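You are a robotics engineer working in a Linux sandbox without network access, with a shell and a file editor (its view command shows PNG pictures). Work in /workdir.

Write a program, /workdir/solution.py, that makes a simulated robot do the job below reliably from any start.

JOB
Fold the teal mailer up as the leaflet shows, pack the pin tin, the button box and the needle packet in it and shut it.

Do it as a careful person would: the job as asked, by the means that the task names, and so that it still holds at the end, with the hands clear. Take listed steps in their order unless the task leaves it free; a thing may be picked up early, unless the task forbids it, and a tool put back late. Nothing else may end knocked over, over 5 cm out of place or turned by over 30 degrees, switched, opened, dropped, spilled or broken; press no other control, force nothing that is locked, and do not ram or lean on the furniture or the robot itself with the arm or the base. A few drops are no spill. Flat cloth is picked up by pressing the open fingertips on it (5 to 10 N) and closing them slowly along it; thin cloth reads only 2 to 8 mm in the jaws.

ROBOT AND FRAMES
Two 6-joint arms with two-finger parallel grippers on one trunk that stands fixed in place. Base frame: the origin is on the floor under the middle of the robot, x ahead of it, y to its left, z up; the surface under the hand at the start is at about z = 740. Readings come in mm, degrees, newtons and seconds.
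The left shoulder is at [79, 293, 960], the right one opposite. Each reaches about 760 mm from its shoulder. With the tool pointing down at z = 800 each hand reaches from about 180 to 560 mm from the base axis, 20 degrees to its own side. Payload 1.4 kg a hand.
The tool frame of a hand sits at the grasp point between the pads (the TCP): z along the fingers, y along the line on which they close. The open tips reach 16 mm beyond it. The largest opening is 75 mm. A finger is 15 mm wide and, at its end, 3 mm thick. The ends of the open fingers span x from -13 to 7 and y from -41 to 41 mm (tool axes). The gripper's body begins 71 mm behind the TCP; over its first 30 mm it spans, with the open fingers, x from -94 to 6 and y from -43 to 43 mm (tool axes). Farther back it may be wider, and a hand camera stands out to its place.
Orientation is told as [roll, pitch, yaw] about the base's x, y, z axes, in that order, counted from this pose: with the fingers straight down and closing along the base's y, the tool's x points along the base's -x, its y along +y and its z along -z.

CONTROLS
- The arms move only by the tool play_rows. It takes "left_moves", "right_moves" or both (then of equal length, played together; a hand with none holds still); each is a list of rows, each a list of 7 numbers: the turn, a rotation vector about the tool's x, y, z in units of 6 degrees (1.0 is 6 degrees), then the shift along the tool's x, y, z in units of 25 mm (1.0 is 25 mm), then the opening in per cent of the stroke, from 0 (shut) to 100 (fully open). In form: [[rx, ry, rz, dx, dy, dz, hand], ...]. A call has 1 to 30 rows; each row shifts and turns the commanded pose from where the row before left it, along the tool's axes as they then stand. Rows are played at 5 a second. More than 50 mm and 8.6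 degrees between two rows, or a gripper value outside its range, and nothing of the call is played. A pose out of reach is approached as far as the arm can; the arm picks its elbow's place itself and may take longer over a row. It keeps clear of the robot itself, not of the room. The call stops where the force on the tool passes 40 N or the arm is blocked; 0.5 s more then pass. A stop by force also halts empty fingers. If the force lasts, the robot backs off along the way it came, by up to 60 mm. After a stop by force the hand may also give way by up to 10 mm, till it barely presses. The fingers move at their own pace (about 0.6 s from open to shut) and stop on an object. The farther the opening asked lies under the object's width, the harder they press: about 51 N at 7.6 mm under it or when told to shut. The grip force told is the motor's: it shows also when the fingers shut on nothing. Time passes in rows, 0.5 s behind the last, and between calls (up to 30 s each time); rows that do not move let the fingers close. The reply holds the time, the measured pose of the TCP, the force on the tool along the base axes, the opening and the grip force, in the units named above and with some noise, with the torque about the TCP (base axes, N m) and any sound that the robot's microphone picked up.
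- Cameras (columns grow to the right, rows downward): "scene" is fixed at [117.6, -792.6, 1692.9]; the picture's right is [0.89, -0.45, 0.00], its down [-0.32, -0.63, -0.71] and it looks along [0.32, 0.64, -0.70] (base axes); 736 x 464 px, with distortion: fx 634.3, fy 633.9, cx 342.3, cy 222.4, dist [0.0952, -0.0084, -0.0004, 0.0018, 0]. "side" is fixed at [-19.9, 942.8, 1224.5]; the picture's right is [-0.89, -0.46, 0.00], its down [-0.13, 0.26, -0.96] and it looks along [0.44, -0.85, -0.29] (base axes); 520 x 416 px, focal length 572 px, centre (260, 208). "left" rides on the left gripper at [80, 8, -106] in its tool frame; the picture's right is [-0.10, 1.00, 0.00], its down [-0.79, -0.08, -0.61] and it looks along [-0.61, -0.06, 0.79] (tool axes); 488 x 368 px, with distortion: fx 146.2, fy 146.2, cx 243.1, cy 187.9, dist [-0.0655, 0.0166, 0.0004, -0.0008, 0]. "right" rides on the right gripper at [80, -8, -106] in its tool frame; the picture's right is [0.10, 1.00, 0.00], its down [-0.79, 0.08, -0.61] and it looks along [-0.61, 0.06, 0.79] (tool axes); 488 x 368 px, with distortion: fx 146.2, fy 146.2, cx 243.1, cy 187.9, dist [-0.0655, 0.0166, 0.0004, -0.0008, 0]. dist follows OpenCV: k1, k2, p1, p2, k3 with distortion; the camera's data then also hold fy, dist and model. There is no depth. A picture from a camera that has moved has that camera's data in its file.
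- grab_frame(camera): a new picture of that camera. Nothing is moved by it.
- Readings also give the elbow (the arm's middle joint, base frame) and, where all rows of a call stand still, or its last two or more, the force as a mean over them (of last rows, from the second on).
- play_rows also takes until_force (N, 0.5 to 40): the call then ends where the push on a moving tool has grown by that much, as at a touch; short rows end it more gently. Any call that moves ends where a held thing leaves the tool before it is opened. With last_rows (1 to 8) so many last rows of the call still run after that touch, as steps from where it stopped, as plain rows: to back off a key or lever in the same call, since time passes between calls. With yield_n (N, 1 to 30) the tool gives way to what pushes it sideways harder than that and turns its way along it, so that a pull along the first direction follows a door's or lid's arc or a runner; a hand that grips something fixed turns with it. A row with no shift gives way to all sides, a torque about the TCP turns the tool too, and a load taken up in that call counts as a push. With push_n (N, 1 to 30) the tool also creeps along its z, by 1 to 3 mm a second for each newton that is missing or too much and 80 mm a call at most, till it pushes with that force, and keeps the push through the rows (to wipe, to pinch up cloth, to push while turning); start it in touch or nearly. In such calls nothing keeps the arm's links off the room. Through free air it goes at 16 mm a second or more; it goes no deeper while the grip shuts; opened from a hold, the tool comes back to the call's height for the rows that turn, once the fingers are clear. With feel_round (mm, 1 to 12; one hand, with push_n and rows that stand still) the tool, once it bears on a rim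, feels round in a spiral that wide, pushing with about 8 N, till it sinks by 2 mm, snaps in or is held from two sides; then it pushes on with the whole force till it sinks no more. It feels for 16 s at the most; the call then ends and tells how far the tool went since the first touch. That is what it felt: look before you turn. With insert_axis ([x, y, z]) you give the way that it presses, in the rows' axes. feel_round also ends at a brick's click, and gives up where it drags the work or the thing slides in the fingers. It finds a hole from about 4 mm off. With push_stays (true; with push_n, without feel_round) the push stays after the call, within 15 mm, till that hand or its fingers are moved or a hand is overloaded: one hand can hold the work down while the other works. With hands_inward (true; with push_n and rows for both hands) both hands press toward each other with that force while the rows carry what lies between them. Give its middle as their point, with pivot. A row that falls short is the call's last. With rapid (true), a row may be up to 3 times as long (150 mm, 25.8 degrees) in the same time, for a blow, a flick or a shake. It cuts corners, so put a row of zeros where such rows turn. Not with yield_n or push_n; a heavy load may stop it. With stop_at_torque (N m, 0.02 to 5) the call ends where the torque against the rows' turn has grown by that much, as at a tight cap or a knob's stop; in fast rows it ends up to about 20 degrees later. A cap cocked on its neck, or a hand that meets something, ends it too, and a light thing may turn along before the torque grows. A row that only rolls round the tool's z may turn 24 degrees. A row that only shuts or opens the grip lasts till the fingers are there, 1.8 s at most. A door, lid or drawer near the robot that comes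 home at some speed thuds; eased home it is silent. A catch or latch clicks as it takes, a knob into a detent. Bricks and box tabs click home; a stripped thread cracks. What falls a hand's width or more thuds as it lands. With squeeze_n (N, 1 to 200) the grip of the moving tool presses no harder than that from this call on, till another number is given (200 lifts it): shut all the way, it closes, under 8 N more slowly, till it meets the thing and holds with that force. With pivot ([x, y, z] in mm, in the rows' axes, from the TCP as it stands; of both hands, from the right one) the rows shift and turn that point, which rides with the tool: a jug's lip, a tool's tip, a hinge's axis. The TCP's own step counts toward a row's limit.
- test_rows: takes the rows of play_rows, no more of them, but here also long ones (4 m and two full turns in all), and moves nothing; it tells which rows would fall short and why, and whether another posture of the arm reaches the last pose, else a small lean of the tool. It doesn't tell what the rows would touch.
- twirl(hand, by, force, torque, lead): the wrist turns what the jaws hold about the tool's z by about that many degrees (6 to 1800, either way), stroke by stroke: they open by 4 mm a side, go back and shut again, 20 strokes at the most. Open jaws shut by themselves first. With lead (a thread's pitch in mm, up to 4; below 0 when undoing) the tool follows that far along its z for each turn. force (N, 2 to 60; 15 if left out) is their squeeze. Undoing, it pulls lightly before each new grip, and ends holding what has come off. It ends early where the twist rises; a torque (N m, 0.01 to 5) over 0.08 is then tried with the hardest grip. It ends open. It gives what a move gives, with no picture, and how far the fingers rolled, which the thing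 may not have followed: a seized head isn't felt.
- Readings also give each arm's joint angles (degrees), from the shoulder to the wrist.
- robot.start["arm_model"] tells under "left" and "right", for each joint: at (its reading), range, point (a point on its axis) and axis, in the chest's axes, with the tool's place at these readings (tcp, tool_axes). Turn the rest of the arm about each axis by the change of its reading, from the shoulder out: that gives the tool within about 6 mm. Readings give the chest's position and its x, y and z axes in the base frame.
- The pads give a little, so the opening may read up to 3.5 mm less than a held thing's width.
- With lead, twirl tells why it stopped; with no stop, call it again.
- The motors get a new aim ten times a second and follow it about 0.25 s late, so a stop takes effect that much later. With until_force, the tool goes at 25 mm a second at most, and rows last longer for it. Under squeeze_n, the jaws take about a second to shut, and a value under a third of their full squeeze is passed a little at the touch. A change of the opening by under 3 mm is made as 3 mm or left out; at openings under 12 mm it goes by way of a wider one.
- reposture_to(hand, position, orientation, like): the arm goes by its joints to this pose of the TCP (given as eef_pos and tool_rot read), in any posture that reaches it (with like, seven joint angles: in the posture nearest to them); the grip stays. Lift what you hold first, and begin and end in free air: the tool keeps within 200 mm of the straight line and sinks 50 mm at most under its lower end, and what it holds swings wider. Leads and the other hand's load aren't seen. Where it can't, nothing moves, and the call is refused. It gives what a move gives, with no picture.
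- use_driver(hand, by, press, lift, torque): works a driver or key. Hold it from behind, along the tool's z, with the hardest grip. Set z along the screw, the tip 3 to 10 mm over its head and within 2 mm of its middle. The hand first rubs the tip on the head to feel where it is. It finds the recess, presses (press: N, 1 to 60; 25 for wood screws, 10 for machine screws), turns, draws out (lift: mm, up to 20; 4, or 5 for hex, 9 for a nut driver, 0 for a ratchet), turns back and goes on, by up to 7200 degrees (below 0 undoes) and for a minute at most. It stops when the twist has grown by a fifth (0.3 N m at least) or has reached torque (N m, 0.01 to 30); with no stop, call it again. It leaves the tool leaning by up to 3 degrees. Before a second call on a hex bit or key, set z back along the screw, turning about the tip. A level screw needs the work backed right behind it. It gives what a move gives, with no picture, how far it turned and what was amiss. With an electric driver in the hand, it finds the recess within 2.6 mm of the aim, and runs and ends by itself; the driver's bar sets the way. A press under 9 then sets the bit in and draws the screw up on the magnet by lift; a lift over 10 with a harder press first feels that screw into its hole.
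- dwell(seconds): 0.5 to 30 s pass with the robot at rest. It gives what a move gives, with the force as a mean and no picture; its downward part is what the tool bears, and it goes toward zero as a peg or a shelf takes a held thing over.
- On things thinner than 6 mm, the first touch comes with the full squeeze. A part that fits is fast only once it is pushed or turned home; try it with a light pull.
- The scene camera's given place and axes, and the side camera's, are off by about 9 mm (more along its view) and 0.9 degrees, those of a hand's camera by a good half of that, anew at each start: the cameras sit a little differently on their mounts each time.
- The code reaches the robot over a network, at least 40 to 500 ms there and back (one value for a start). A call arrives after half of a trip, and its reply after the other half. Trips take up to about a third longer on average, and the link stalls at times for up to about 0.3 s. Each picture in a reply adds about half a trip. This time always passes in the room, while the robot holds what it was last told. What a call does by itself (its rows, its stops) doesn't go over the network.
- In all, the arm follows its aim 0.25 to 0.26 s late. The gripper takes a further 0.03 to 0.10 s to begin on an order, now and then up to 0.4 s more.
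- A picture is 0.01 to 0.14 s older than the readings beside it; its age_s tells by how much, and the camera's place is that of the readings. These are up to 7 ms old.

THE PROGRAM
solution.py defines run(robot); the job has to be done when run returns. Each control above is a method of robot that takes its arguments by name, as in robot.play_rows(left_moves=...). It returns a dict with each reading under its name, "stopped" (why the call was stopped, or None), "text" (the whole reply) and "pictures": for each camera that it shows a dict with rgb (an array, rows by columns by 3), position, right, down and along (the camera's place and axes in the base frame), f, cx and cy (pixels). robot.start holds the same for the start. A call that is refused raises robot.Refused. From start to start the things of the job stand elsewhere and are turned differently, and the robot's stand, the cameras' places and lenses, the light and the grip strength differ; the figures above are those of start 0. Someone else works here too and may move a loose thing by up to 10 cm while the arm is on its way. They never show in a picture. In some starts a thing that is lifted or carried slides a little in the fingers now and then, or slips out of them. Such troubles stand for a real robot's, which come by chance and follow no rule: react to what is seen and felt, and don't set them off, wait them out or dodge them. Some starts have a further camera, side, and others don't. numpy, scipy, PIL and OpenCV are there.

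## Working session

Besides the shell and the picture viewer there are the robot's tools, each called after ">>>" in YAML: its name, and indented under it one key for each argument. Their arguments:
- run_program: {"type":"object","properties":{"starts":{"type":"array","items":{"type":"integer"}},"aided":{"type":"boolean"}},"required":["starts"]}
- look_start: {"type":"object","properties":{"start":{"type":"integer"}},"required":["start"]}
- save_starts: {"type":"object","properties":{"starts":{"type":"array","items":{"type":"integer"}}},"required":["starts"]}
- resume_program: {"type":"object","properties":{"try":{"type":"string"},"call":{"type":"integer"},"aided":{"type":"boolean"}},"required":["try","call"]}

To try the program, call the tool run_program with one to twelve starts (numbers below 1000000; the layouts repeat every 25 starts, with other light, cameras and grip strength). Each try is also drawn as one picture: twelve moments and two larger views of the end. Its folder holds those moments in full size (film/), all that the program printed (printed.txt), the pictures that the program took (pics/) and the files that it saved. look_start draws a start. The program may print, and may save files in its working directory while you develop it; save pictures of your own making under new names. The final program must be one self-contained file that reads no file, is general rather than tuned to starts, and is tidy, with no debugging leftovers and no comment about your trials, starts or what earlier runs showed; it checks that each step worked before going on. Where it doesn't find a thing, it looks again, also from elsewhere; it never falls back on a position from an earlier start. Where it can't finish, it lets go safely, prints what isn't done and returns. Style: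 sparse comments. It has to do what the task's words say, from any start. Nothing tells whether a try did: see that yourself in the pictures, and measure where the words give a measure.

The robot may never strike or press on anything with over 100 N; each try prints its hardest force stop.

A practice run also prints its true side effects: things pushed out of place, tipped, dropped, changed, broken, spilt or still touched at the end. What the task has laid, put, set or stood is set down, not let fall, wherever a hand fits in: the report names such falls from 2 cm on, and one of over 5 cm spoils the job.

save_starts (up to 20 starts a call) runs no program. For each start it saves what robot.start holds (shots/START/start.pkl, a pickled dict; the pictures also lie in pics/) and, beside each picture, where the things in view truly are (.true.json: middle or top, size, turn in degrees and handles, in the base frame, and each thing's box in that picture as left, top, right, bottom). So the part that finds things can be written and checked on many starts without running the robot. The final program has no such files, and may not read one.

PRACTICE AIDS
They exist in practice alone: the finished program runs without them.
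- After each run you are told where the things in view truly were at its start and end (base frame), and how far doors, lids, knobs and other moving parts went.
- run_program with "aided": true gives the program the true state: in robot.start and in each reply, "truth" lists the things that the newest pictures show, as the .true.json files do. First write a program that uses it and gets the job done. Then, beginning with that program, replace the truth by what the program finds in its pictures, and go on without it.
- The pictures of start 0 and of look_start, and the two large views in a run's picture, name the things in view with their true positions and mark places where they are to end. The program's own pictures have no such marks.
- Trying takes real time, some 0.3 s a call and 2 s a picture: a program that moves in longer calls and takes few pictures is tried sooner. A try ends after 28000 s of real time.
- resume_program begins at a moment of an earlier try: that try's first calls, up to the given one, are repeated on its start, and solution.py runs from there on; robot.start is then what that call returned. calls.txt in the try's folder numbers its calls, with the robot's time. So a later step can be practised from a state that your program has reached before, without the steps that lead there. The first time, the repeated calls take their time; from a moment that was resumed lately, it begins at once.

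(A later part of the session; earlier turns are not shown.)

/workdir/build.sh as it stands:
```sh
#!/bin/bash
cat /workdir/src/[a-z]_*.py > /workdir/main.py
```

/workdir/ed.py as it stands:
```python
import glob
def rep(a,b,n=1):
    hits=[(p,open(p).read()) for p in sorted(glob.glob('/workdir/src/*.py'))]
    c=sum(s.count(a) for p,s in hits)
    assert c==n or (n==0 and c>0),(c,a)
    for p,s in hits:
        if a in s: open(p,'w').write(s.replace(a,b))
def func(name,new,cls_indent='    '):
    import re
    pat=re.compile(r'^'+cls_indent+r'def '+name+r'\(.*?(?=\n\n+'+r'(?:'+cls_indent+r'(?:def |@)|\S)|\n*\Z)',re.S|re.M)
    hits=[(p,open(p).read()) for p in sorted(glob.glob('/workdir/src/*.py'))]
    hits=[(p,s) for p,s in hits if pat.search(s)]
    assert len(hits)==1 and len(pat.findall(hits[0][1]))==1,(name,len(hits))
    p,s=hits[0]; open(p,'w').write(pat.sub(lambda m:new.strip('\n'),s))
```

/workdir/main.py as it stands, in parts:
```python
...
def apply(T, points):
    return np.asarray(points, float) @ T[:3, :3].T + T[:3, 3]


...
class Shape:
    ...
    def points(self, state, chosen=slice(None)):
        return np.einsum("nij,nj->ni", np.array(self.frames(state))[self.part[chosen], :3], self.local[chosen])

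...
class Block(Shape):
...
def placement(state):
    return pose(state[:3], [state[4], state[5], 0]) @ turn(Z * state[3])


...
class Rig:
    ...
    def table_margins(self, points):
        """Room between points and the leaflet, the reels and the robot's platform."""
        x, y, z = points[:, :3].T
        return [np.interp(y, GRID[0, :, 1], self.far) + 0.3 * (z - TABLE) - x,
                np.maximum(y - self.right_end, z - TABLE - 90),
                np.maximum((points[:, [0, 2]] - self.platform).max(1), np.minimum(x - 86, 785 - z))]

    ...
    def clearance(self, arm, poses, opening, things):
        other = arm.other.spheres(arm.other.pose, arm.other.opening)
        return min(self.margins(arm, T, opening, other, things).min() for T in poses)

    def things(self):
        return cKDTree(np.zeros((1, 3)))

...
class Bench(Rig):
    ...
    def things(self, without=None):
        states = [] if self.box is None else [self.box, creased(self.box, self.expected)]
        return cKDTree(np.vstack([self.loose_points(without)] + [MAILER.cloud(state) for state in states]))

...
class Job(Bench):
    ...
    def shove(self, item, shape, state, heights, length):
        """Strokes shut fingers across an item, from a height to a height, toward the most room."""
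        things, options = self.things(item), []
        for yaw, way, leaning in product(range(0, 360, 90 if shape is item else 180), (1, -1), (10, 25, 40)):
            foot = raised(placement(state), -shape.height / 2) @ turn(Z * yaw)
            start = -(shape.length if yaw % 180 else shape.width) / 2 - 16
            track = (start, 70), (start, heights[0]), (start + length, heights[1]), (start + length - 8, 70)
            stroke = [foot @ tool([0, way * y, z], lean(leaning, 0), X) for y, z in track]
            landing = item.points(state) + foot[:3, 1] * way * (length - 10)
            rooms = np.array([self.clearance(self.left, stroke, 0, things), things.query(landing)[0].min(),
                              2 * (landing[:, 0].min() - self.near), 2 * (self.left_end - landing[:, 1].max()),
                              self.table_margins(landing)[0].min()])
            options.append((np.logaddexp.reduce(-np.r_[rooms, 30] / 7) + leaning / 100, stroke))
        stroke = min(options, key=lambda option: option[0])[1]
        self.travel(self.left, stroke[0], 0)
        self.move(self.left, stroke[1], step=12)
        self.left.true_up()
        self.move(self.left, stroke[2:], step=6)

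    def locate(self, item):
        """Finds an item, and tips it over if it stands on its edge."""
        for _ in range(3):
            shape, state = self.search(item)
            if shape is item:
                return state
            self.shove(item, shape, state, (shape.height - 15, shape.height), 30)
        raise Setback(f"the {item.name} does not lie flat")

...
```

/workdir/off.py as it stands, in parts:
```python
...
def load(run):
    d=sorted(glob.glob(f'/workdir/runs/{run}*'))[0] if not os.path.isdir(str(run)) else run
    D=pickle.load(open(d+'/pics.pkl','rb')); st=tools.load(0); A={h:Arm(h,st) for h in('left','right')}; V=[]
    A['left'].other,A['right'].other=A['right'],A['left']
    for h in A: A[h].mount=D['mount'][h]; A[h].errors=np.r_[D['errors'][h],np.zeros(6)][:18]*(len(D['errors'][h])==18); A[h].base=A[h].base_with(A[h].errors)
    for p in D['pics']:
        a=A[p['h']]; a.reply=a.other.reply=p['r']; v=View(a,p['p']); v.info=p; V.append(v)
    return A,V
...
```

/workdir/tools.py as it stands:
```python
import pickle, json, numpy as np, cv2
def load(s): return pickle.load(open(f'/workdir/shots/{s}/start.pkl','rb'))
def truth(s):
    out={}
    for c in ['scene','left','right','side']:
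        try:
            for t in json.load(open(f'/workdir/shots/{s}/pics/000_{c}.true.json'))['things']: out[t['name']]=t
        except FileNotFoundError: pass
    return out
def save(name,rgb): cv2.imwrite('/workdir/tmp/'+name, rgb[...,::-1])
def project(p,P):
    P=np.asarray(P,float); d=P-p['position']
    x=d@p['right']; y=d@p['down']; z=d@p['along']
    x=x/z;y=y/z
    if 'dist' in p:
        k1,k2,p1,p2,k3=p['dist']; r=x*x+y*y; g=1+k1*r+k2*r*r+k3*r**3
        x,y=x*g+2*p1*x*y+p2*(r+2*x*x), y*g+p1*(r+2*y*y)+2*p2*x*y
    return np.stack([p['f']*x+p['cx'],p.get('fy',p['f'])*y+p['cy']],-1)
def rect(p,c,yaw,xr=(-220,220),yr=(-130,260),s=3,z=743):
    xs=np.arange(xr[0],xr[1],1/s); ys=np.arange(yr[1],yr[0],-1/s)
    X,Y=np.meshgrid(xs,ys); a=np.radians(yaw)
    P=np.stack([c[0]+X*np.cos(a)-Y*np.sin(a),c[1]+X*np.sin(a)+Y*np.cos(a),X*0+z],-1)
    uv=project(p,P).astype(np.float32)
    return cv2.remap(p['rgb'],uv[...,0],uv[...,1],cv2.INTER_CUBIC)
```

```bash
cd /workdir && for s in 55 50 67 71 82; do echo == $s; sed -n '/stack t=/,$p' runs/098_start$s/log.txt | cut -c1-190 | head -22; done; echo; cut -c1-170 runs/099_start139/log.txt
```

```text
== 55
[4] stack t=170 call=72 F6
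  pick but 286,142,90 err 0.3,-2.1,0 z748 tilt0 w 32.8
  stacked {'pin tin': (508.0, 141.0, 748.0, 0.0, 0), 'button box': (377.0, 110.0, 757.0, -90.0, 22), 'needle packet': (389.0, 141.0, 748.0, -180.0, 0), 'ribbon reel': (520.0, -545.0, 778.0, 
[5] retake button box t=195 call=85 F2
  locate but 377,109,88 err -0.3,-0.9,-2 z757 tilt22 in box -145,255,6
  shove but [22, 22] 377,109,88 (377.0, 110.0, 757.0, -90.0, 22)
  neighbour nee 390,140 -> 368,146,-6 err 0.3,1.0,0 z748 tilt0
  locate but 334,108,95 err -0.3,1.1,2 z756 tilt19 in box -183,236,6
  after get_at {'pin': (508.0, 141.0, 748.0, 0.0, 0), 'but': (334.0, 107.0, 756.0, -87.0, 19), 'nee': (368.0, 145.0, 748.0, 174.0, 0), 'rod': (317.0, -725.0, 752.0, -90.0, 0), 'gui': (286.0,
  pick but 332,104,95 err -1.6,-3.4,1 z756 tilt18 w 32.8
[6] retake needle packet t=244 call=109 F3
  after get_at {'pin': (508.0, 141.0, 748.0, 0.0, 0), 'but': (301.0, 146.0, 748.0, -93.0, 0), 'nee': (367.0, 145.0, 748.0, 174.0, 0), 'rod': (317.0, -725.0, 752.0, -90.0, 0), 'gui': (286.0, 
  pick nee 369,146,-6 err 1.7,-0.5,-0 z748 tilt0 w 24.6
  items {'pin tin': (508.0, 141.0, 748.0, 0.0, 0), 'button box': (301.0, 146.0, 748.0, -93.0, 0), 'needle packet': (373.0, 141.0, 748.0, 180.0, 0), 'ribbon reel': (520.0, -545.0, 778.0, 0.0,
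!! The mailer is folded, packed and shut.
== 50
[4] stack t=147 call=60 F2
  pick pin 527,183,-11 err 1.2,-1.3,-0 z748 tilt0 w 33.3
  stacked {'pin tin': (347.0, 184.0, 764.0, 20.0, 0), 'button box': (344.0, 191.0, 748.0, 180.0, 0), 'needle packet': (417.0, 191.0, 748.0, -180.0, 0), 'ribbon reel': (566.0, -495.0, 778.0, 
[5] retake pin tin t=170 call=73 F7
  locate pin 342,184,19 err -5.0,-0.0,-1 z764 tilt0 in box -246,261,6
  shove pin [22, 22] 342,184,19 (347.0, 184.0, 764.0, 20.0, 0)
  locate pin 356,154,8 err -1.3,-0.0,2 z748 tilt0 in box -220,241,6
  after get_at {'pin': (357.0, 154.0, 748.0, 6.0, 0), 'but': (344.0, 191.0, 748.0, 180.0, 0), 'nee': (417.0, 191.0, 748.0, -180.0, 0), 'gui': (386.0, -675.0, 764.0, -180.0, 90), 'rod': (418.
  pick pin 355,153,6 err -2.2,-1.1,1 z748 tilt0 w 55.0
[6] retake button box t=230 call=99 F5
  after get_at {'pin': (510.0, 192.0, 748.0, 0.0, 0), 'but': (344.0, 191.0, 748.0, 180.0, 0), 'nee': (417.0, 191.0, 748.0, -180.0, 0), 'gui': (386.0, -675.0, 764.0, -180.0, 90), 'rod': (418.
  pick but 344,190,-0 err 0.4,-0.2,-0 z748 tilt0 w 32.6
  items {'pin tin': (510.0, 192.0, 748.0, 0.0, 0), 'button box': (344.0, 192.0, 748.0, -179.0, 0), 'needle packet': (417.0, 191.0, 748.0, -180.0, 0), 'ribbon reel': (566.0, -495.0, 778.0, 0.
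!! The mailer is folded, packed and shut.
== 67
[4] stack t=174 call=73 F7
  pick pin 433,234,-0 err 3.5,-1.6,-0 z748 tilt0 w 33.4
  stacked {'pin tin': (500.0, 226.0, 764.0, -180.0, 0), 'button box': (593.0, 235.0, 748.0, 0.0, 0), 'needle packet': (519.0, 235.0, 748.0, 180.0, 0), 'ribbon reel': (566.0, -445.0, 778.0, 0
[5] retake pin tin t=195 call=86 F6
  locate pin 504,226,-1 err 4.4,-0.1,-1 z764 tilt0 in box -349,-32,6
  shove pin [22, 22] 504,226,-1 (500.0, 226.0, 764.0, -180.0, 0)
  neighbour nee 523,236 -> 519,202,9 err 0.3,-0.1,-0 z748 tilt0
  shove pin (19, 34) 503,170,0 (503.0, 170.0, 757.0, 179.0, 90)
  locate pin 503,144,1 err 0.4,1.0,0 z748 tilt180 in box -271,-6,6
  after get_at {'pin': (503.0, 143.0, 748.0, -179.0, 180), 'but': (593.0, 235.0, 748.0, 0.0, 0), 'nee': (519.0, 201.0, 748.0, -171.0, 0), 'gui': (386.0, -625.0, 764.0, -180.0, 90), 'rod': (4
  pick pin 507,143,1 err 3.9,-0.5,0 z748 tilt180 w 33.4
[6] retake needle packet t=277 call=117 F5
  after get_at {'pin': (429.0, 235.0, 748.0, -180.0, 180), 'but': (593.0, 235.0, 748.0, 0.0, 0), 'nee': (519.0, 201.0, 748.0, -171.0, 0), 'gui': (386.0, -625.0, 764.0, -180.0, 90), 'rod': (4
  pick nee 523,200,9 err 4.0,-0.9,-0 z748 tilt0 w 25.1
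  items {'pin tin': (429.0, 235.0, 748.0, -180.0, 180), 'button box': (593.0, 235.0, 748.0, 0.0, 0), 'needle packet': (519.0, 201.0, 748.0, -171.0, 0), 'ribbon reel': (512.0, -445.0, 778.0, 
!! The mailer is folded, packed and shut.
== 71
[4] stack t=178 call=73 F4
  pick but 313,179,89 err -0.5,-1.6,-1 z748 tilt0 w 32.9
  stacked {'pin tin': (510.0, 187.0, 748.0, 0.0, 0), 'button box': (431.0, 148.0, 748.0, 0.0, 0), 'needle packet': (431.0, 187.0, 748.0, 0.0, 0), 'ribbon reel': (470.0, -495.0, 778.0, 0.0, 9
[5] retake button box t=205 call=86 F2
  locate but 430,148,-1 err -1.0,-0.2,-1 z748 tilt0 in box -291,117,6
  shove but [9, 9] 430,148,-1 (431.0, 148.0, 748.0, 0.0, 0)
  locate but 385,147,0 err -1.4,0.0,0 z748 tilt0 in box -284,72,6
  after get_at {'pin': (510.0, 187.0, 748.0, 0.0, 0), 'but': (386.0, 147.0, 748.0, 0.0, 0), 'nee': (431.0, 187.0, 748.0, 0.0, 0)}
  pick but 391,147,0 err 4.7,0.4,0 z748 tilt0 w 32.9
[6] retake needle packet t=262 call=110 F6
  after get_at {'pin': (510.0, 187.0, 748.0, 0.0, 0), 'but': (315.0, 191.0, 748.0, -90.0, 0), 'nee': (431.0, 187.0, 748.0, 0.0, 0)}
  pick nee 434,186,179 err 3.4,0.8,-0 z748 tilt0 w 24.9
  items {'pin tin': (510.0, 187.0, 748.0, 0.0, 0), 'button box': (315.0, 191.0, 748.0, -90.0, 0), 'needle packet': (431.0, 188.0, 748.0, 0.0, 0), 'ribbon reel': (470.0, -495.0, 778.0, 0.0, 9
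!! The mailer is folded, packed and shut.
== 82
[4] stack t=180 call=71 F5
  pick pin 559,195,-0 err 4.5,-0.6,-0 z748 tilt0 w 33.1
  stacked {'pin tin': (478.0, 154.0, 748.0, 1.0, 0), 'button box': (477.0, 197.0, 748.0, -180.0, 0), 'needle packet': (392.0, 197.0, 748.0, -180.0, 0), 'ribbon reel': (566.0, -495.0, 778.0, 
[5] retake pin tin t=206 call=84 F4
  locate pin 480,158,-3 err 1.6,4.2,-4 z748 tilt0 in box -281,25,6
  shove pin [9, 9] 480,158,-3 (478.0, 154.0, 748.0, 1.0, 0)
  neighbour but 482,196 -> 472,161,-0 err -1.9,1.3,-1 z748 tilt0
  locate pin 475,127,0 err -2.1,0.7,-1 z748 tilt0 in box -250,21,6
  after get_at {'pin': (477.0, 126.0, 748.0, 1.0, 0), 'but': (474.0, 160.0, 748.0, -179.0, 0), 'nee': (392.0, 197.0, 748.0, -180.0, 0)}
  pick pin 479,127,0 err -0.1,0.8,-1 z748 tilt0 w 55.1
[6] retake button box t=278 call=109 F19
  after get_at {'pin': (540.0, 197.0, 748.0, -180.0, 0), 'but': (473.0, 161.0, 748.0, -179.0, 0), 'nee': (392.0, 197.0, 748.0, -180.0, 0)}
  pick but 476,160,0 err 3.4,0.6,-1 z748 tilt0 w 32.5
  items {'pin tin': (540.0, 197.0, 748.0, -180.0, 0), 'button box': (465.0, 196.0, 748.0, -180.0, 0), 'needle packet': (392.0, 197.0, 748.0, -180.0, 0), 'ribbon reel': (566.0, -495.0, 778.0,
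!! The mailer is folded, packed and shut.

[16] pack the needle packet t=1211 call=407 F3
  look l #0 380,11,96 err 0.2,-0.7,0.5 mv 1
  inside nee False ? / 138,50,12 y35 t90
  shove nee (11, 26) 316,144,-50 (318.0, 145.0, 753.0, -50.0, 90)
  shove nee (11, 26) 320,146,-50 (321.0, 146.0, 753.0, -51.0, 90)
  locate nee 341,163,-51 err -0.9,1.2,-0 z748 tilt180 in box 155,24,6
  pick nee 342,160,-52 err 0.5,-0.7,0 z748 tilt180 w 24.8
  inside nee True 1,30 / 3,25,10 y-4 t180
[17] fold the right wing t=1310 call=448 F3
cut at 1310.2 448
```

```bash
cd /workdir && grep -n "def clearance" -A22 main.py; grep -n "def things" -A22 main.py; grep -n "def tip_over" -A22 good_095.py; grep -n "def spheres" -A14 main.py; grep -n "def table_margins" -A8 main.py
```

```text
829:    def clearance(self, arm, poses, opening, things):
830-        other = arm.other.spheres(arm.other.pose, arm.other.opening)
831-        return min(self.margins(arm, T, opening, other, things).min() for T in poses)
832-
833-    def things(self):
834-        return cKDTree(np.zeros((1, 3)))
835-
836-    def travel(self, arm, goal, opening=None):
837-        """Goes to a pose through free air, by the first route that leaves room."""
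838-        self.regain_aim(arm)
839-        opening = arm.opening if opening is None else opening
840-        widest, things = max(opening, arm.opening), self.things()
841-        wanted = min(20, self.clearance(arm, [arm.aim, goal], widest, things) - 2)
842-
843-        def joints(T):
844-            return np.clip(arm.solve(T)[0], *(LIMITS.T + arm.errors[:6] + [[5], [-5]]))
845-
846-        def route(lift_from, lift_to, by_home):
847-            stops = ([raised(arm.aim, lift_from)] * (lift_from > 0) + [self.home_pose(arm)] * by_home
848-                     + [raised(goal, lift_to)] * (lift_to > 0))
849-            stops = [arm.solve(arm.aim)[0], *map(joints, stops), arm.solve(goal)[0]]
850-            return [arm.forward(q) for a, b in zip(stops, stops[1:])
851-                    for q in np.linspace(a, b, 2 + int((abs(b - a) / [4, 4, 5, 7, 7, 8]).max()))[1:]]
833:    def things(self):
834-        return cKDTree(np.zeros((1, 3)))
835-
836-    def travel(self, arm, goal, opening=None):
837-        """Goes to a pose through free air, by the first route that leaves room."""
838-        self.regain_aim(arm)
839-        opening = arm.opening if opening is None else opening
840-        widest, things = max(opening, arm.opening), self.things()
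841-        wanted = min(20, self.clearance(arm, [arm.aim, goal], widest, things) - 2)
842-
843-        def joints(T):
844-            return np.clip(arm.solve(T)[0], *(LIMITS.T + arm.errors[:6] + [[5], [-5]]))
845-
846-        def route(lift_from, lift_to, by_home):
847-            stops = ([raised(arm.aim, lift_from)] * (lift_from > 0) + [self.home_pose(arm)] * by_home
848-                     + [raised(goal, lift_to)] * (lift_to > 0))
849-            stops = [arm.solve(arm.aim)[0], *map(joints, stops), arm.solve(goal)[0]]
850-            return [arm.forward(q) for a, b in zip(stops, stops[1:])
851-                    for q in np.linspace(a, b, 2 + int((abs(b - a) / [4, 4, 5, 7, 7, 8]).max()))[1:]]
852-
853-        best = -np.inf, None
854-        for choice in sorted(np.ndindex(4, 4, 2), key=lambda c: c[0] + c[1] + 2.5 * c[2]):
855-            poses = route(50 * choice[0], 50 * choice[1], choice[2])
--
1118:    def things(self, without=None):
1119-        states = [] if self.box is None else [self.box, creased(self.box, self.expected)]
1120-        return cKDTree(np.vstack([self.loose_points(without)] + [MAILER.cloud(state) for state in states]))
1121-
1122-    def work(self, arm, poses, *arguments, **options):
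1123-        """Moves through poses that are given in the mailer's frame."""
1124-        self.move(arm, self.frame @ np.array(poses), *arguments, **options)
1125-
1126-    def approach(self, arm, poses, step=12):
1127-        self.work(arm, poses, step=step)
1128-        arm.true_up()
1129-
1130-    def sight_blank(self, view):
1131-        """Measures the flat blank in a picture and refines the calibration with it."""
1132-        spread = np.r_[30, 30, 20, 10, 4, 4, np.zeros(len(SLOT))]
1133-        for known in (self.box, None):
1134-            rough = find_blank(view) if known is None else climb(MAILER, known, {0: 16, 1: 16, 3: 4}, [view])[1]
1135-            if rough is None:
1136-                return False
1137-            fit = Fit(MAILER, rough, spread, [view], reaches=(14, 9, 6, 4, 3, 2, 2))
1138-            if fit.matched > 90 and fit.quality > 0.8:
1139-                break
1140-        else:
1477:    def tip_over(self, item, state):
1478-        """Lays an item that stands on its edge flat, by a rising push near its top."""
1479-        things, options = self.things(item), []
1480-        for yaw, way, leaning in product((0, 180), (1, -1), (10, 25, 40)):
1481-            top = raised(placement(state), item.width / 2) @ turn(Z * yaw)
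1482-            stroke = [top @ tool([0, way * y, z], lean(leaning, 0), X)
1483-                      for y, z in ((-24, 40), (-24, -15), (6, 0), (6, 40))]
1484-            landing = apply(top, 30 * way * Y)
1485-            room = min(self.clearance(self.left, stroke, 0, things), things.query(landing)[0] - 15,
1486-                       landing[0] - self.near - 20, self.left_end - landing[1] - 20)
1487-            options.append((min(room, 30) - leaning / 15, stroke))
1488-        stroke = max(options, key=lambda option: option[0])[1]
1489-        self.travel(self.left, stroke[0], 0)
1490-        self.move(self.left, stroke[1], step=12)
1491-        self.left.true_up()
1492-        self.move(self.left, stroke[2:], step=6)
1493-
1494-    def locate(self, item):
1495-        for _ in range(3):
1496-            shape, state = self.search(item)
1497-            if shape is item:
1498-                return state
1499-            self.tip_over(item, state)
233:    def spheres(self, T, width):
234-        joints = apply(self.base, self.links(self.solve(T)[0])[1])
235-        hand = np.r_[np.pad(finger_points(width), ((0, 0), (0, 1))), GRIPPER_SPHERES]
236-        hand[:, :3] = apply(T, hand[:, :3])
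237-        return np.vstack([hand] + [np.c_[np.linspace(joints[i], joints[i + 1], n), np.full(n, radius)]
238-                                   for i, n, radius in ((4, 4, 42), (3, 4, 43), (2, 10, 46), (1, 2, 75), (0, 8, 38))])
239-
240-    @property
241-    def joints(self):
242-        return np.delete(self.reply[self.name + "_joint angles"], 2)
243-
244-    @property
245-    def reading(self):
246-        roll, pitch, yaw = self.reply[self.name + "_tool_rot"]
247-        return pose(self.reply[self.name + "_eef_pos"], Z * yaw) @ turn(Y * pitch) @ turn(X * roll) @ turn(Y * 180)
810:    def table_margins(self, points):
811-        """Room between points and the leaflet, the reels and the robot's platform."""
812-        x, y, z = points[:, :3].T
813-        return [np.interp(y, GRID[0, :, 1], self.far) + 0.3 * (z - TABLE) - x,
814-                np.maximum(y - self.right_end, z - TABLE - 90),
815-                np.maximum((points[:, [0, 2]] - self.platform).max(1), np.minimum(x - 86, 785 - z))]
816-
817-    def margins(self, arm, T, opening, other, things):
818-        """Room left at a pose; `other` are the other arm's spheres, `things` a tree of points to keep off."""
```

```bash
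cd /workdir && sed -n 817,829p main.py; grep -n "def loose_points" -A8 main.py; grep -n "def finger_points" -A10 main.py; grep -n "def points" -A8 main.py; ls runs/098_start82; cat > tmp/t90.py <<'EOF'
import sys,pickle; sys.path.insert(0,'/workdir')
import os; os.chdir('/workdir/tmp')
from main import *
import exp
for run,idx,h in (('098_start82',0,9),('098_start71',1,9),('098_start55',1,22)):
    import glob
    d=pickle.load(open(sorted(glob.glob(f'/workdir/runs/{run}/state*.pkl'))[-1],'rb')); print(run,d['index'])
EOF
python tmp/t90.py
```

```text
    def margins(self, arm, T, opening, other, things):
        """Room left at a pose; `other` are the other arm's spheres, `things` a tree of points to keep off."""
        spheres = arm.spheres(T, opening)
        centres, index = spheres[:, :3], np.arange(len(spheres))
        housing = np.linalg.norm(centres - apply(arm.mirror, SHOULDER - 20 * Z), axis=1) - 90
        gaps = self.table_margins(centres) + [
            np.where(index < len(index) - 20, housing, np.inf),
            np.where(index < 24, np.inf, centres[:, 2] - TABLE + 8),
            (cdist(centres, other[:, :3]) - other[:, 3]).min(1) - self.berth,
            things.query(centres, distance_upper_bound=120)[0]]
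        return np.r_[(gaps - spheres[:, 3]).min(1), 3 * arm.solve(T)[1]]

    def clearance(self, arm, poses, opening, things):
1114:    def loose_points(self, without=None):
1115-        return np.vstack([np.zeros(3)] + [item.points(item.state) for item in self.items
1116-                                          if item.state is not None and item is not without])
1117-
1118-    def things(self, without=None):
1119-        states = [] if self.box is None else [self.box, creased(self.box, self.expected)]
1120-        return cKDTree(np.vstack([self.loose_points(without)] + [MAILER.cloud(state) for state in states]))
1121-
1122-    def work(self, arm, poses, *arguments, **options):
129:def finger_points(width, heights=FINGER_HEIGHT, across=7):
130-    points = []
131-    for height in heights:
132-        back = np.interp(height, FINGER_HEIGHT, FINGER_BACK)
133-        outer = width / 2 + np.interp(height, FINGER_HEIGHT, FINGER_THICKNESS)
134-        points += [[x, y, TIP[2] - height] for x in np.linspace(back, 7, 2 + int((7 - back) / across))
135-                   for y in (-outer, outer)]
136-    return np.array(points)
137-
138-
139-GRIPPER_SPHERES = np.array(
323:    def points(self, state, chosen=slice(None)):
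324-        return np.einsum("nij,nj->ni", np.array(self.frames(state))[self.part[chosen], :3], self.local[chosen])
325-
326-    def likeness(self, state, view):
327-        evidence = view.evidence[self.colour]
328-        return cv2.sumElems(cv2.bitwise_and(evidence, evidence, mask=view.render(self, state)[0]))[0]
329-
330-
331-class Mailer(Shape):
calls.txt
film
film.png
log.txt
pics
pics.pkl
printed.txt
solution.py
trace.txtTraceback (most recent call last):
  File "/workdir/tmp/t90.py", line 7, in <module>
    d=pickle.load(open(sorted(glob.glob(f'/workdir/runs/{run}/state*.pkl'))[-1],'rb')); print(run,d['index'])
                       ~~~~~~~~~~~~~~~~~~~~~~~~~~~~~~~~~~~~~~~~~~~~~~~~~~~~^^^^
IndexError: list index out of range
```

```bash
cd /workdir && python - <<'EOF'
from ed import *
rep("""            rooms = np.array([self.clearance(self.left, stroke, 0, things), things.query(landing)[0].min(),
                              2 * (landing[:, 0].min() - self.near), 2 * (self.left_end - landing[:, 1].max()),
                              self.table_margins(landing)[0].min()])
""","""            rooms = np.array([3 * self.clearance(self.left, stroke, 0, things) - 20, things.query(landing)[0].min(),
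                              2 * (landing[:, 0].min() - self.near), 2 * (self.left_end - landing[:, 1].max()),
                              self.table_margins(landing)[0].min()])
""",1)
rep("(shape.height - 15, shape.height), 30)","(shape.height - 15, shape.height), 36)",1)
EOF
./build.sh; awk 'length>120' main.py | wc -l; python -c "import solution"; ./dra 7 21 2>&1 | tail -8
```

```text
0
7:  items at ['555,188,0', '480,188,180', '390,188,180'] total 1101.6000000000627 
21:  items at ['315,188,90', '495,188,90', '420,188,180'] total 1114.200000000063 
```

>>> run_program:
  starts: [55,82]
  aided: true

```text
start 55: the program ran to its end; ended at 276 s after 128 calls; force stops 0; side effects: none; picture: runs/100_start55/film.png
truly, at the start (base frame, mm): teal mailer middle [399.0, -184.0, 741.0], turned -25.0 degrees; pin tin middle [296.0, 61.0, 748.0], turned -51.0 degrees; teal mailer inside top [400.0, -180.0, 743.0], turned -25.0 degrees; button box middle [286.0, -37.0, 748.0], turned -134.0 degrees; needle packet middle [382.0, 109.0, 748.0], turned 174.0 degrees; teal mailer front wall middle [367.0, -250.0, 741.0], turned to 0.0 degrees (shut 90.0, open 0.0); teal mailer left front ear middle [282.0, -208.0, 741.0], turned to -0.0 degrees (shut 90.0, open 0.0); teal mailer right front ear middle [453.0, -290.0, 741.0], turned to -0.0 degrees (shut 90.0, open 0.0); teal mailer left outer wall middle [303.0, -138.0, 741.0], turned to -0.0 degrees (shut 90.0, open 0.0); teal mailer right outer wall middle [494.0, -229.0, 741.0], turned to -0.0 degrees (shut 90.0, open 0.0); teal mailer back wall middle [430.0, -117.0, 741.0], turned to -0.0 degrees (shut 90.0, open 0.0); teal mailer left wall top middle [275.0, -125.0, 741.0],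 turned to -0.0 degrees (shut 90.0, open 0.0); teal mailer right wall top middle [522.0, -242.0, 741.0], turned to -0.0 degrees (shut 90.0, open 0.0); teal mailer left back ear middle [344.0, -77.0, 741.0], turned to 0.0 degrees (shut 90.0, open 0.0); teal mailer right back ear middle [515.0, -159.0, 741.0], turned to 0.0 degrees (shut 90.0, open 0.0); teal mailer left inner wall middle [248.0, -112.0, 741.0], turned to -0.0 degrees (shut 90.0, open 0.0)
truly, at the end (base frame, mm): teal mailer middle [399.0, -184.0, 741.0], turned -25.0 degrees; pin tin middle [509.0, 142.0, 748.0], turned -1.0 degrees; teal mailer inside top [400.0, -180.0, 743.0], turned -25.0 degrees; button box middle [300.0, 150.0, 748.0], turned 89.0 degrees; needle packet middle [373.0, 140.0, 748.0], turned 180.0 degrees; ribbon reel middle [358.0, -545.0, 778.0], turned 0.0 degrees; ribbon reel middle [304.0, -545.0, 778.0], turned 0.0 degrees; ribbon reel middle [412.0, -545.0, 778.0], turned 0.0 degrees; reel holder middle [412.0, -545.0, 747.0], turned 0.0 degrees; ribbon reel middle [466.0, -545.0, 778.0], turned 0.0 degrees; teal mailer front wall middle [367.0, -250.0, 741.0], turned to 0.0 degrees (shut 90.0, open 0.0); teal mailer right front ear middle [453.0, -290.0, 741.0], turned to -0.0 degrees (shut 90.0, open 0.0); ribbon reel middle [520.0, -545.0, 778.0], turned 0.0 degrees; teal mailer left lid wing middle [383.0, -14.0, 741.0], turned to 0.0 degrees (shut 90.0, open 0.0); teal mailer left front ear middle [282.0, -208.0, 741.0], turned to -0.0 degrees (shut 90.0, open 0.0); teal mailer tuck flap middle [491.0, 11.0, 741.0], turned to -0.0 degrees (shut 90.0, open 0.0)
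truly, parts that move: teal mailer front wall turns from 90 (shut) to 0 (open) degrees: 0 at the start, 0 to 0 on the way, 0 at the end; teal mailer left front ear turns from 90 (shut) to 0 (open) degrees: -0 at the start, -0 to -0 on the way, -0 at the end; teal mailer right front ear turns from 90 (shut) to 0 (open) degrees: -0 at the start, -0 to -0 on the way, -0 at the end; teal mailer left outer wall turns from 90 (shut) to 0 (open) degrees: -0 at the start, -0 to -0 on the way, -0 at the end; teal mailer right outer wall turns from 90 (shut) to 0 (open) degrees: -0 at the start, -0 to -0 on the way, -0 at the end; teal mailer back wall turns from 90 (shut) to 0 (open) degrees: -0 at the start, -0 to -0 on the way, -0 at the end; teal mailer left wall top turns from 90 (shut) to 0 (open) degrees: -0 at the start, -0 to -0 on the way, -0 at the end; teal mailer right wall top turns from 90 (shut) to 0 (open) degrees: -0 at the start, -0 to -0 on the way, -0 at the end

start 82: the program ran to its end; ended at 312 s after 128 calls; force stops 0; side effects: none; picture: runs/100_start82/film.png
truly, at the start (base frame, mm): teal mailer middle [447.0, -123.0, 741.0], turned -91.0 degrees; pin tin middle [559.0, 164.0, 748.0], turned 76.0 degrees; teal mailer inside top [451.0, -123.0, 743.0], turned -91.0 degrees; button box middle [554.0, 65.0, 748.0], turned 162.0 degrees; needle packet middle [635.0, 152.0, 748.0], turned -76.0 degrees; teal mailer front wall middle [373.0, -122.0, 741.0], turned to 0.0 degrees (shut 90.0, open 0.0); teal mailer right front ear middle [372.0, -217.0, 741.0], turned to -0.0 degrees (shut 90.0, open 0.0); teal mailer left front ear middle [377.0, -27.0, 741.0], turned to -0.0 degrees (shut 90.0, open 0.0); teal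 mailer left inner wall middle [451.0, 43.0, 741.0], turned to -0.0 degrees (shut 90.0, open 0.0); teal mailer right outer wall middle [444.0, -229.0, 741.0], turned to -0.0 degrees (shut 90.0, open 0.0); teal mailer left wall top middle [450.0, 13.0, 741.0], turned to -0.0 degrees (shut 90.0, open 0.0); teal mailer left outer wall middle [449.0, -17.0, 741.0], turned to -0.0 degrees (shut 90.0, open 0.0); teal mailer right wall top middle [444.0, -260.0, 741.0], turned to -0.0 degrees (shut 90.0, open 0.0); teal mailer right inner wall middle [443.0, -290.0, 741.0], turned to -0.0 degrees (shut 90.0, open 0.0); teal mailer back wall middle [521.0, -125.0, 741.0], turned to -0.0 degrees (shut 90.0, open 0.0); teal mailer right back ear middle [517.0, -220.0, 741.0], turned to 0.0 degrees (shut 90.0, open 0.0)
truly, at the end (base frame, mm): teal mailer middle [447.0, -123.0, 741.0], turned -91.0 degrees; pin tin middle [539.0, 196.0, 748.0], turned 180.0 degrees; teal mailer inside top [451.0, -123.0, 743.0], turned -91.0 degrees; button box middle [464.0, 195.0, 748.0], turned -180.0 degrees; needle packet middle [389.0, 198.0, 748.0], turned -180.0 degrees; ribbon reel middle [404.0, -495.0, 778.0], turned 0.0 degrees; teal mailer right inner wall middle [443.0, -290.0, 741.0], turned to -0.0 degrees (shut 90.0, open 0.0); ribbon reel middle [458.0, -495.0, 778.0], turned 0.0 degrees; teal mailer right wall top middle [444.0, -260.0, 741.0], turned to -0.0 degrees (shut 90.0, open 0.0); teal mailer right front ear middle [372.0, -217.0, 741.0], turned to -0.0 degrees (shut 90.0, open 0.0); teal mailer right outer wall middle [444.0, -229.0, 741.0], turned to -0.0 degrees (shut 90.0, open 0.0); ribbon reel middle [512.0, -495.0, 778.0], turned 0.0 degrees; reel holder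 middle [512.0, -495.0, 747.0], turned 0.0 degrees; teal mailer left inner wall middle [451.0, 43.0, 741.0], turned to -0.0 degrees (shut 90.0, open 0.0); teal mailer right back ear middle [517.0, -220.0, 741.0], turned to 0.0 degrees (shut 90.0, open 0.0); ribbon reel middle [566.0, -495.0, 778.0], turned 0.0 degrees
truly, parts that move: teal mailer front wall turns from 90 (shut) to 0 (open) degrees: 0 at the start, 0 to 0 on the way, 0 at the end; teal mailer right front ear turns from 90 (shut) to 0 (open) degrees: -0 at the start, -0 to -0 on the way, -0 at the end; teal mailer left front ear turns from 90 (shut) to 0 (open) degrees: -0 at the start, -0 to -0 on the way, -0 at the end; teal mailer left inner wall turns from 90 (shut) to 0 (open) degrees: -0 at the start, -0 to -0 on the way, -0 at the end; teal mailer right outer wall turns from 90 (shut) to 0 (open) degrees: -0 at the start, -0 to -0 on the way, -0 at the end; teal mailer left wall top turns from 90 (shut) to 0 (open) degrees: -0 at the start, -0 to -0 on the way, -0 at the end; teal mailer left outer wall turns from 90 (shut) to 0 (open) degrees: -0 at the start, -0 to -0 on the way, -0 at the end; teal mailer right wall top turns from 90 (shut) to 0 (open) degrees: -0 at the start, -0 to -0 on the way, -0 at the end
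```

>>> resume_program:
  try: "091_start139"
  call: 501
  aided: true

```text
start 139: the program ran to its end; ended at 1288 s after 33 calls; force stops 0; side effects: none; picture: runs/101_start139/film.png
truly, at the start (base frame, mm): teal mailer middle [503.0, -93.0, 741.0], turned 42.0 degrees; pin tin middle [673.0, 245.0, 748.0], turned 175.0 degrees; teal mailer inside top [500.0, -90.0, 743.0], turned 42.0 degrees; button box middle [468.0, 155.0, 748.0], turned 175.0 degrees; needle packet middle [606.0, 157.0, 748.0], turned -99.0 degrees; teal mailer tuck flap middle [360.0, 68.0, 741.0], turned to -0.0 degrees (shut 90.0, open 0.0); teal mailer left back ear middle [384.0, -102.0, 741.0], turned to 0.0 degrees (shut 90.0, open 0.0); teal mailer left lid wing middle [341.0, -41.0, 741.0], turned to 0.0 degrees (shut 90.0, open 0.0); teal mailer right lid wing middle [470.0, 75.0, 741.0], turned to 0.0 degrees (shut 90.0, open 0.0); teal mailer left inner wall middle [378.0, -203.0, 741.0], turned to -0.0 degrees (shut 90.0, open 0.0); teal mailer left wall top middle [401.0, -184.0, 741.0], turned to -0.0 degrees (shut 90.0, open 0.0); teal mailer lid middle [405.0, 17.0, 741.0], turned to -0.0 degrees (shut 90.0, open 0.0); teal mailer left outer wall middle [424.0, -163.0, 741.0], turned to -0.0 degrees (shut 90.0, open 0.0); teal mailer back wall middle [453.0, -37.0, 741.0], turned to -0.0 degrees (shut 90.0, open 0.0); teal mailer left front ear middle [480.0, -210.0, 741.0], turned to -0.0 degrees (shut 90.0, open 0.0); teal mailer right back ear middle [525.0, 25.0, 741.0], turned to 0.0 degrees (shut 90.0, open 0.0)
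truly, at the end (base frame, mm): teal mailer middle [378.0, 11.0, 741.0], turned 99.0 degrees; pin tin middle [403.0, -17.0, 751.0], turned 99.0 degrees; teal mailer inside top [374.0, 10.0, 743.0], turned 99.0 degrees; button box middle [396.0, 37.0, 751.0], turned 98.0 degrees; needle packet middle [353.0, 9.0, 751.0], turned -83.0 degrees; teal mailer front wall middle [424.0, 18.0, 769.0], turned to 89.9 degrees (shut 90.0, open 0.0); teal mailer right wall top middle [366.0, 85.0, 796.0], turned to 92.9 degrees (shut 90.0, open 0.0); teal mailer right inner wall middle [367.0, 81.0, 769.0], turned to 86.3 degrees (shut 90.0, open 0.0); teal mailer left wall top middle [389.0, -63.0, 796.0], turned to 92.3 degrees (shut 90.0, open 0.0); teal mailer right outer wall middle [366.0, 88.0, 769.0], turned to 89.5 degrees (shut 90.0, open 0.0); teal mailer left inner wall middle [389.0, -60.0, 770.0], turned to 87.0 degrees (shut 90.0, open 0.0); teal mailer lid middle [299.0, -1.0, 827.0], turned to -46.0 degrees (shut 90.0, open 0.0); teal mailer back wall middle [332.0, 4.0, 769.0], turned to 89.4 degrees (shut 90.0, open 0.0); teal mailer left outer wall middle [390.0, -67.0, 769.0], turned to 89.5 degrees (shut 90.0, open 0.0); teal mailer right lid wing middle [285.0, 84.0, 827.0], turned to -1.5 degrees (shut 90.0, open 0.0); teal mailer left back ear middle [363.0, -67.0, 768.0], turned to 89.4 degrees (shut 90.0, open 0.0)
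truly, parts that move: teal mailer tuck flap turns from 90 (shut) to 0 (open) degrees: -0 at the start, -0 to 0.4 on the way, 0.3 at the end; teal mailer left back ear turns from 90 (shut) to 0 (open) degrees: 0 at the start, 0 to 89.4 on the way, 89.4 at the end; teal mailer left lid wing turns from 90 (shut) to 0 (open) degrees: 0 at the start, 0 to 0.1 on the way, 0.1 at the end; teal mailer right lid wing turns from 90 (shut) to 0 (open) degrees: 0 at the start, -4.6 to 0 on the way, -1.5 at the end; teal mailer left inner wall turns from 90 (shut) to 0 (open) degrees: -0 at the start, -0 to 87 on the way, 87 at the end; teal mailer left wall top turns from 90 (shut) to 0 (open) degrees: -0 at the start, -0 to 92.3 on the way, 92.3 at the end; teal mailer lid turns from 90 (shut) to 0 (open) degrees: -0 at the start, -51.1 to -0 on the way, -46 at the end; teal mailer left outer wall turns from 90 (shut) to 0 (open) degrees: -0 at the start, -0 to 89.5 on the way, 89.5 at the end
```

```bash
cd /workdir && for s in 55 82; do echo == $s; sed -n '/stack t=/,$p' runs/100_start$s/log.txt | cut -c1-150 | head -22; done; echo; cut -c1-170 runs/101_start139/log.txt
```

```text
== 55
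[4] stack t=174 call=72 F5
  pick but 283,139,-91 err -1.0,-1.9,1 z748 tilt0 w 32.8
  stacked {'pin tin': (509.0, 142.0, 748.0, -1.0, 0), 'button box': (376.0, 110.0, 757.0, 89.0, 23), 'needle packet': (390.0, 140.0, 748.0, 178.0, 0),
[5] retake button box t=199 call=85 F2
  locate but 376,109,90 err 0.1,-1.0,1 z757 tilt23 in box -145,255,6
  shove but [22, 22] 376,109,90 (376.0, 110.0, 757.0, 89.0, 23)
  neighbour nee 390,140 -> 373,144,-7 err 0.9,0.8,-1 z748 tilt0
  locate but 335,106,-84 err -1.1,1.0,1 z756 tilt17 in box -181,235,6
  after get_at {'pin': (509.0, 142.0, 748.0, -1.0, 0), 'but': (336.0, 105.0, 756.0, 95.0, 17), 'nee': (372.0, 143.0, 748.0, 174.0, 0), 'rod': (317.0, 
  pick but 335,97,-82 err -0.3,-8.2,1 z756 tilt19 w 32.8
[6] retake needle packet t=247 call=109 F4
  after get_at {'pin': (509.0, 142.0, 748.0, -1.0, 0), 'but': (300.0, 150.0, 748.0, 89.0, 0), 'nee': (372.0, 143.0, 748.0, 173.0, 0), 'rod': (317.0, -
  pick nee 374,143,-7 err 1.6,-0.6,0 z748 tilt1 w 25.0
  items {'pin tin': (509.0, 142.0, 748.0, -1.0, 0), 'button box': (300.0, 150.0, 748.0, 89.0, 0), 'needle packet': (373.0, 140.0, 748.0, 180.0, 0), 'r
!! The mailer is folded, packed and shut.
== 82
[4] stack t=179 call=71 F6
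  pick pin 559,197,-0 err 3.5,-2.0,-0 z748 tilt0 w 33.1
  stacked {'pin tin': (480.0, 155.0, 748.0, 0.0, 0), 'button box': (476.0, 197.0, 748.0, 180.0, 0), 'needle packet': (389.0, 198.0, 748.0, -180.0, 0),
[5] retake pin tin t=204 call=84 F8
  locate pin 479,158,1 err -0.7,2.8,1 z748 tilt0 in box -281,25,6
  shove pin [9, 9] 479,158,1 (480.0, 155.0, 748.0, 0.0, 0)
  neighbour but 482,196 -> 474,160,-0 err -1.3,1.0,-0 z748 tilt0
  locate pin 478,125,-0 err -0.9,0.4,-0 z748 tilt0 in box -249,25,6
  after get_at {'pin': (479.0, 125.0, 748.0, 0.0, 0), 'but': (475.0, 159.0, 748.0, -180.0, 0), 'nee': (389.0, 198.0, 748.0, -180.0, 0)}
  pick pin 480,126,1 err 1.9,0.8,-0 z748 tilt0 w 55.1
[6] retake button box t=276 call=109 F18
  after get_at {'pin': (539.0, 196.0, 748.0, 180.0, 0), 'but': (475.0, 159.0, 748.0, -179.0, 0), 'nee': (389.0, 198.0, 748.0, -180.0, 0)}
  pick but 478,158,1 err 2.6,0.2,-0 z748 tilt0 w 32.5
  items {'pin tin': (539.0, 196.0, 748.0, 180.0, 0), 'button box': (464.0, 195.0, 748.0, -180.0, 0), 'needle packet': (389.0, 198.0, 748.0, -180.0, 0)
!! The mailer is folded, packed and shut.

[16] pack the needle packet t=1211 call=407 F3
  look l #0 380,11,96 err 0.3,-0.6,0.5 mv 1
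  inside nee False ? / 138,50,12 y35 t90
  shove nee (11, 26) 316,144,-50 (318.0, 145.0, 753.0, -50.0, 90)
  locate nee 337,162,-51 err -1.3,0.6,0 z748 tilt180 in box 154,29,6
  pick nee 337,160,-51 err 0.5,-0.5,-0 z748 tilt180 w 24.8
  inside nee True -0,26 / 2,25,10 y-2 t180
[17] fold the right wing t=1288 call=440 F3
cut at 1287.7 440
```

```bash
cd /workdir && sed -n '/^class Shape/,/^def flat_state/p' main.py | head -130
```

```text
class Shape:
    """Faces on rigid parts. A state is x, y, z, yaw, two tilts and any crease angles."""

    def __init__(self, colour, faces):
        self.colour = colour
        outlines = [np.concatenate([np.linspace(a, b, 1 + int(np.linalg.norm(b - a) / 5), endpoint=False)
                                    for a, b in zip(corners, np.roll(corners, -1, 0))]) for _, corners in faces]
        counts = [len(outline) for outline in outlines]
        self.local = np.pad(np.concatenate(outlines), ((0, 0), (0, 1)), constant_values=1)
        self.part = np.repeat([part for part, _ in faces], counts)
        self.faces = np.split(np.arange(sum(counts)), np.cumsum(counts)[:-1])
        self.next = np.concatenate([np.roll(face, -1) for face in self.faces])

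    def frames(self, state):
        return [placement(state)]

    def bounded(self, state):
        return state

    def points(self, state, chosen=slice(None)):
        return np.einsum("nij,nj->ni", np.array(self.frames(state))[self.part[chosen], :3], self.local[chosen])

    def likeness(self, state, view):
        evidence = view.evidence[self.colour]
        return cv2.sumElems(cv2.bitwise_and(evidence, evidence, mask=view.render(self, state)[0]))[0]


class Mailer(Shape):
    MAP_ORIGIN = 250

    def __init__(self):
        faces, self.map = [], np.full((2 * self.MAP_ORIGIN,) * 2, 255, np.uint8)
        for part, (*_, outline) in enumerate(PANELS.values()):
            winding = int(np.sign(cv2.contourArea(outline.astype(np.float32), True)))
            corners = np.pad(outline[::winding], ((0, 0), (0, 1)))
            faces += [(part, corners + Z * CARD / 2), (part, corners[::-1] - Z * CARD / 2)]
            cv2.fillPoly(self.map, [np.round(outline[:, ::-1] + self.MAP_ORIGIN).astype(np.int32)], part)
        super().__init__("teal", faces)
        self.filling = [np.pad(8.0 * np.argwhere(self.map[::8, ::8] == part) - self.MAP_ORIGIN, ((0, 0), (0, 1)))
                        for part in range(len(PANELS))]
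        along = (self.local[self.next] - self.local)[:, :3]
        on_flap = np.isin(self.part, [SLOT[name] - 5 for name in FLAPS]) & (self.local[:, 1] != PANELS["tuck"][1][1])
        self.cut = np.flatnonzero(on_flap & (self.local[:, 2] > 0) & (abs(along[:, 0]) > abs(along[:, 1])))
        self.cut_middles = (self.local + self.local[self.next])[self.cut] / 2 * [1, 1, 0, 1]
        self.cut_areas = np.cross(along[self.cut], Z) * CARD

    def likeness(self, state, view):
        """Also counts the flaps' cut edges, whose brown flutes stand out where teal lies behind teal."""
        frames, eye = np.array(self.frames(state)), view.camera[:3, 3]
        points = np.einsum("nij,nj->ni", frames[self.part[self.cut], :3], self.cut_middles)
        areas = np.einsum("nij,nj->ni", frames[self.part[self.cut], :3, :3], self.cut_areas)
        sights = eye - points
        sizes = (areas * sights).sum(1).clip(0) * view.lens["f"] ** 2 / np.linalg.norm(sights, axis=1) ** 3
        local = np.array([apply(inv(frame), np.r_[points, [eye]]) for frame in frames])
        rays = local[:, -1:] - local[:, :-1]
        share = -local[:, :-1, 2:] / (rays[..., 2:] + 1e-9)
        crossings = (local[:, :-1] + share * rays + self.MAP_ORIGIN)[..., :2]
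        i, j = np.moveaxis(crossings.clip(0, len(self.map) - 1).astype(int), -1, 0)
        hidden = ((self.map[i, j] == np.arange(len(frames))[:, None]) & (abs(share[..., 0] - 0.51) < 0.49)).any(0)
        flutes = sample(view.flutes, view.project(points)[None])[0]
        return super().likeness(state, view) + 5 * (sizes * ~hidden) @ flutes

    def frames(self, state):
        frames = {"floor": placement(state)}
        for name, slot in SLOT.items():
            parent, point, axis, _ = PANELS[name]
            frames[name] = frames[parent] @ turn(axis * state[slot], point)
        return list(frames.values())

    def bounded(self, state):
        return np.r_[state[:6], state[6:].clip(*CREASE_RANGES)]

    def frame(self, state, name):
        return self.frames(state)[list(PANELS).index(name)]

    def cloud(self, state):
        return np.vstack([self.points(state)] + [apply(*pair) for pair in zip(self.frames(state), self.filling)])


class Block(Shape):
    def __init__(self, colour, length, width, height):
        self.length, self.width, self.height = length, width, height
        top = np.array([[1, 1, 1], [-1, 1, 1], [-1, -1, 1], [1, -1, 1]]) * [length, width, height] / 2
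        foot = top * [1, 1, -1]
        sides = [np.array([top[i - 1], foot[i - 1], foot[i], top[i]]) for i in range(4)]
        super().__init__(colour, [(0, corners) for corners in [top] + sides])


class Item(Block):
    HEIGHT = 16.0

    def __init__(self, name, colour, length, width, place):
        super().__init__(colour, length, width, self.HEIGHT)
        self.name, self.place, self.state = name, place, None
        self.misses = self.retakes = 0
        self.on_edge = Block(colour, length, self.HEIGHT, width)


def finger_shape(width):
    faces = []
    for side in (1, -1):
        edge = [[6.3, side * (width / 2 + out), z]
                for out, z in ((0, 12.4), (1.5, 12.4), (6.3, -15), (15, -36), (0, -36))]
        pad = [[x, side * width / 2, z] for x, z in ((6.3, 12.4), (6.3, -36), (-41.6, -36), (-18.4, 0.5), (-7, 12.4))]
        faces += [(0, np.array(edge[::-side])), (0, np.array(pad[::-side]))]
    return Shape("dark", faces)


def placement(state):
    return pose(state[:3], [state[4], state[5], 0]) @ turn(Z * state[3])


def state_of(T):
    yaw = np.degrees(np.arctan2(T[1, 0] - T[0, 1], T[0, 0] + T[1, 1]))
    return np.r_[T[:3, 3], yaw, rotvec_of(T @ turn(-Z * yaw))[:2]]


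def flat_state(x, y, yaw):
```

```bash
cd /workdir && (./dra $(seq 0 24) > tmp/dra_before.txt 2>&1); python - <<'EOF'
from ed import *
rep("""        self.on_edge = Block(colour, length, self.HEIGHT, width)
""","""        self.on_edge = Block(colour, length, self.HEIGHT, width)

    def cloud(self, state):
        top = product(np.linspace(-0.4, 0.4, 9) * self.length, np.linspace(-0.3, 0.3, 5) * self.width, [self.height / 2])
        return np.vstack([self.points(state), apply(placement(state), np.array(list(top)))])
""",1)
rep("[item.points(item.state) for item in self.items\n","[item.cloud(item.state) for item in self.items\n",1)
EOF
./build.sh; awk 'length>120' main.py; (./dra $(seq 0 24) > tmp/dra_after.txt 2>&1); diff tmp/dra_before.txt tmp/dra_after.txt; wc -l tmp/dra_after.txt; grep -n loose_points main.py
```

```text
Still running in the background as job /tmp/bash_jobs.1000/63cd9fbb571a (pid 19351).
```

```bash
cd /workdir; cat dra; wc -l tmp/dra_before.txt tmp/dra_after.txt; nproc; uptime; cat /tmp/bash_jobs.1000/63cd9fbb571a/stdout
```

```text
#!/bin/bash
cd /workdir; ./build.sh; printf "%s\n" "$@" | OMP_NUM_THREADS=1 xargs -P2 -I{} sh -c 'python3 dryrun.py {} > tmp/dry_{}.txt 2>&1'
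for n in "$@"; do echo -n "$n: "; grep -E "(far|reel|plat|hous|other|joint|~things)=-|Error|Trace|Setback|total|items at" tmp/dry_$n.txt | cut -c1-260 | sed 's/  */ /g' | tr '\n' ' '; echo; done
  25 tmp/dra_before.txt
   0 tmp/dra_after.txt
  25 total
2
 06:59:14 up 18:14,  0 users,  load average: 2.00, 1.97, 1.60
        top = product(np.linspace(-0.4, 0.4, 9) * self.length, np.linspace(-0.3, 0.3, 5) * self.width, [self.height / 2])
```

```bash
cd /workdir; ls -lt tmp/dry_*.txt | head -4; cat /tmp/bash_jobs.1000/63cd9fbb571a/stdout; ls /tmp/bash_jobs.1000/63cd9fbb571a
```

```text
-rw-r--r-- 1 agent agent    0 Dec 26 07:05 tmp/dry_24.txt
-rw-r--r-- 1 agent agent 1817 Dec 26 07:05 tmp/dry_22.txt
-rw-r--r-- 1 agent agent    0 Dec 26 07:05 tmp/dry_23.txt
-rw-r--r-- 1 agent agent 1813 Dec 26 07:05 tmp/dry_21.txt
        top = product(np.linspace(-0.4, 0.4, 9) * self.length, np.linspace(-0.3, 0.3, 5) * self.width, [self.height / 2])
pid
stderr
stdout
waiter
```

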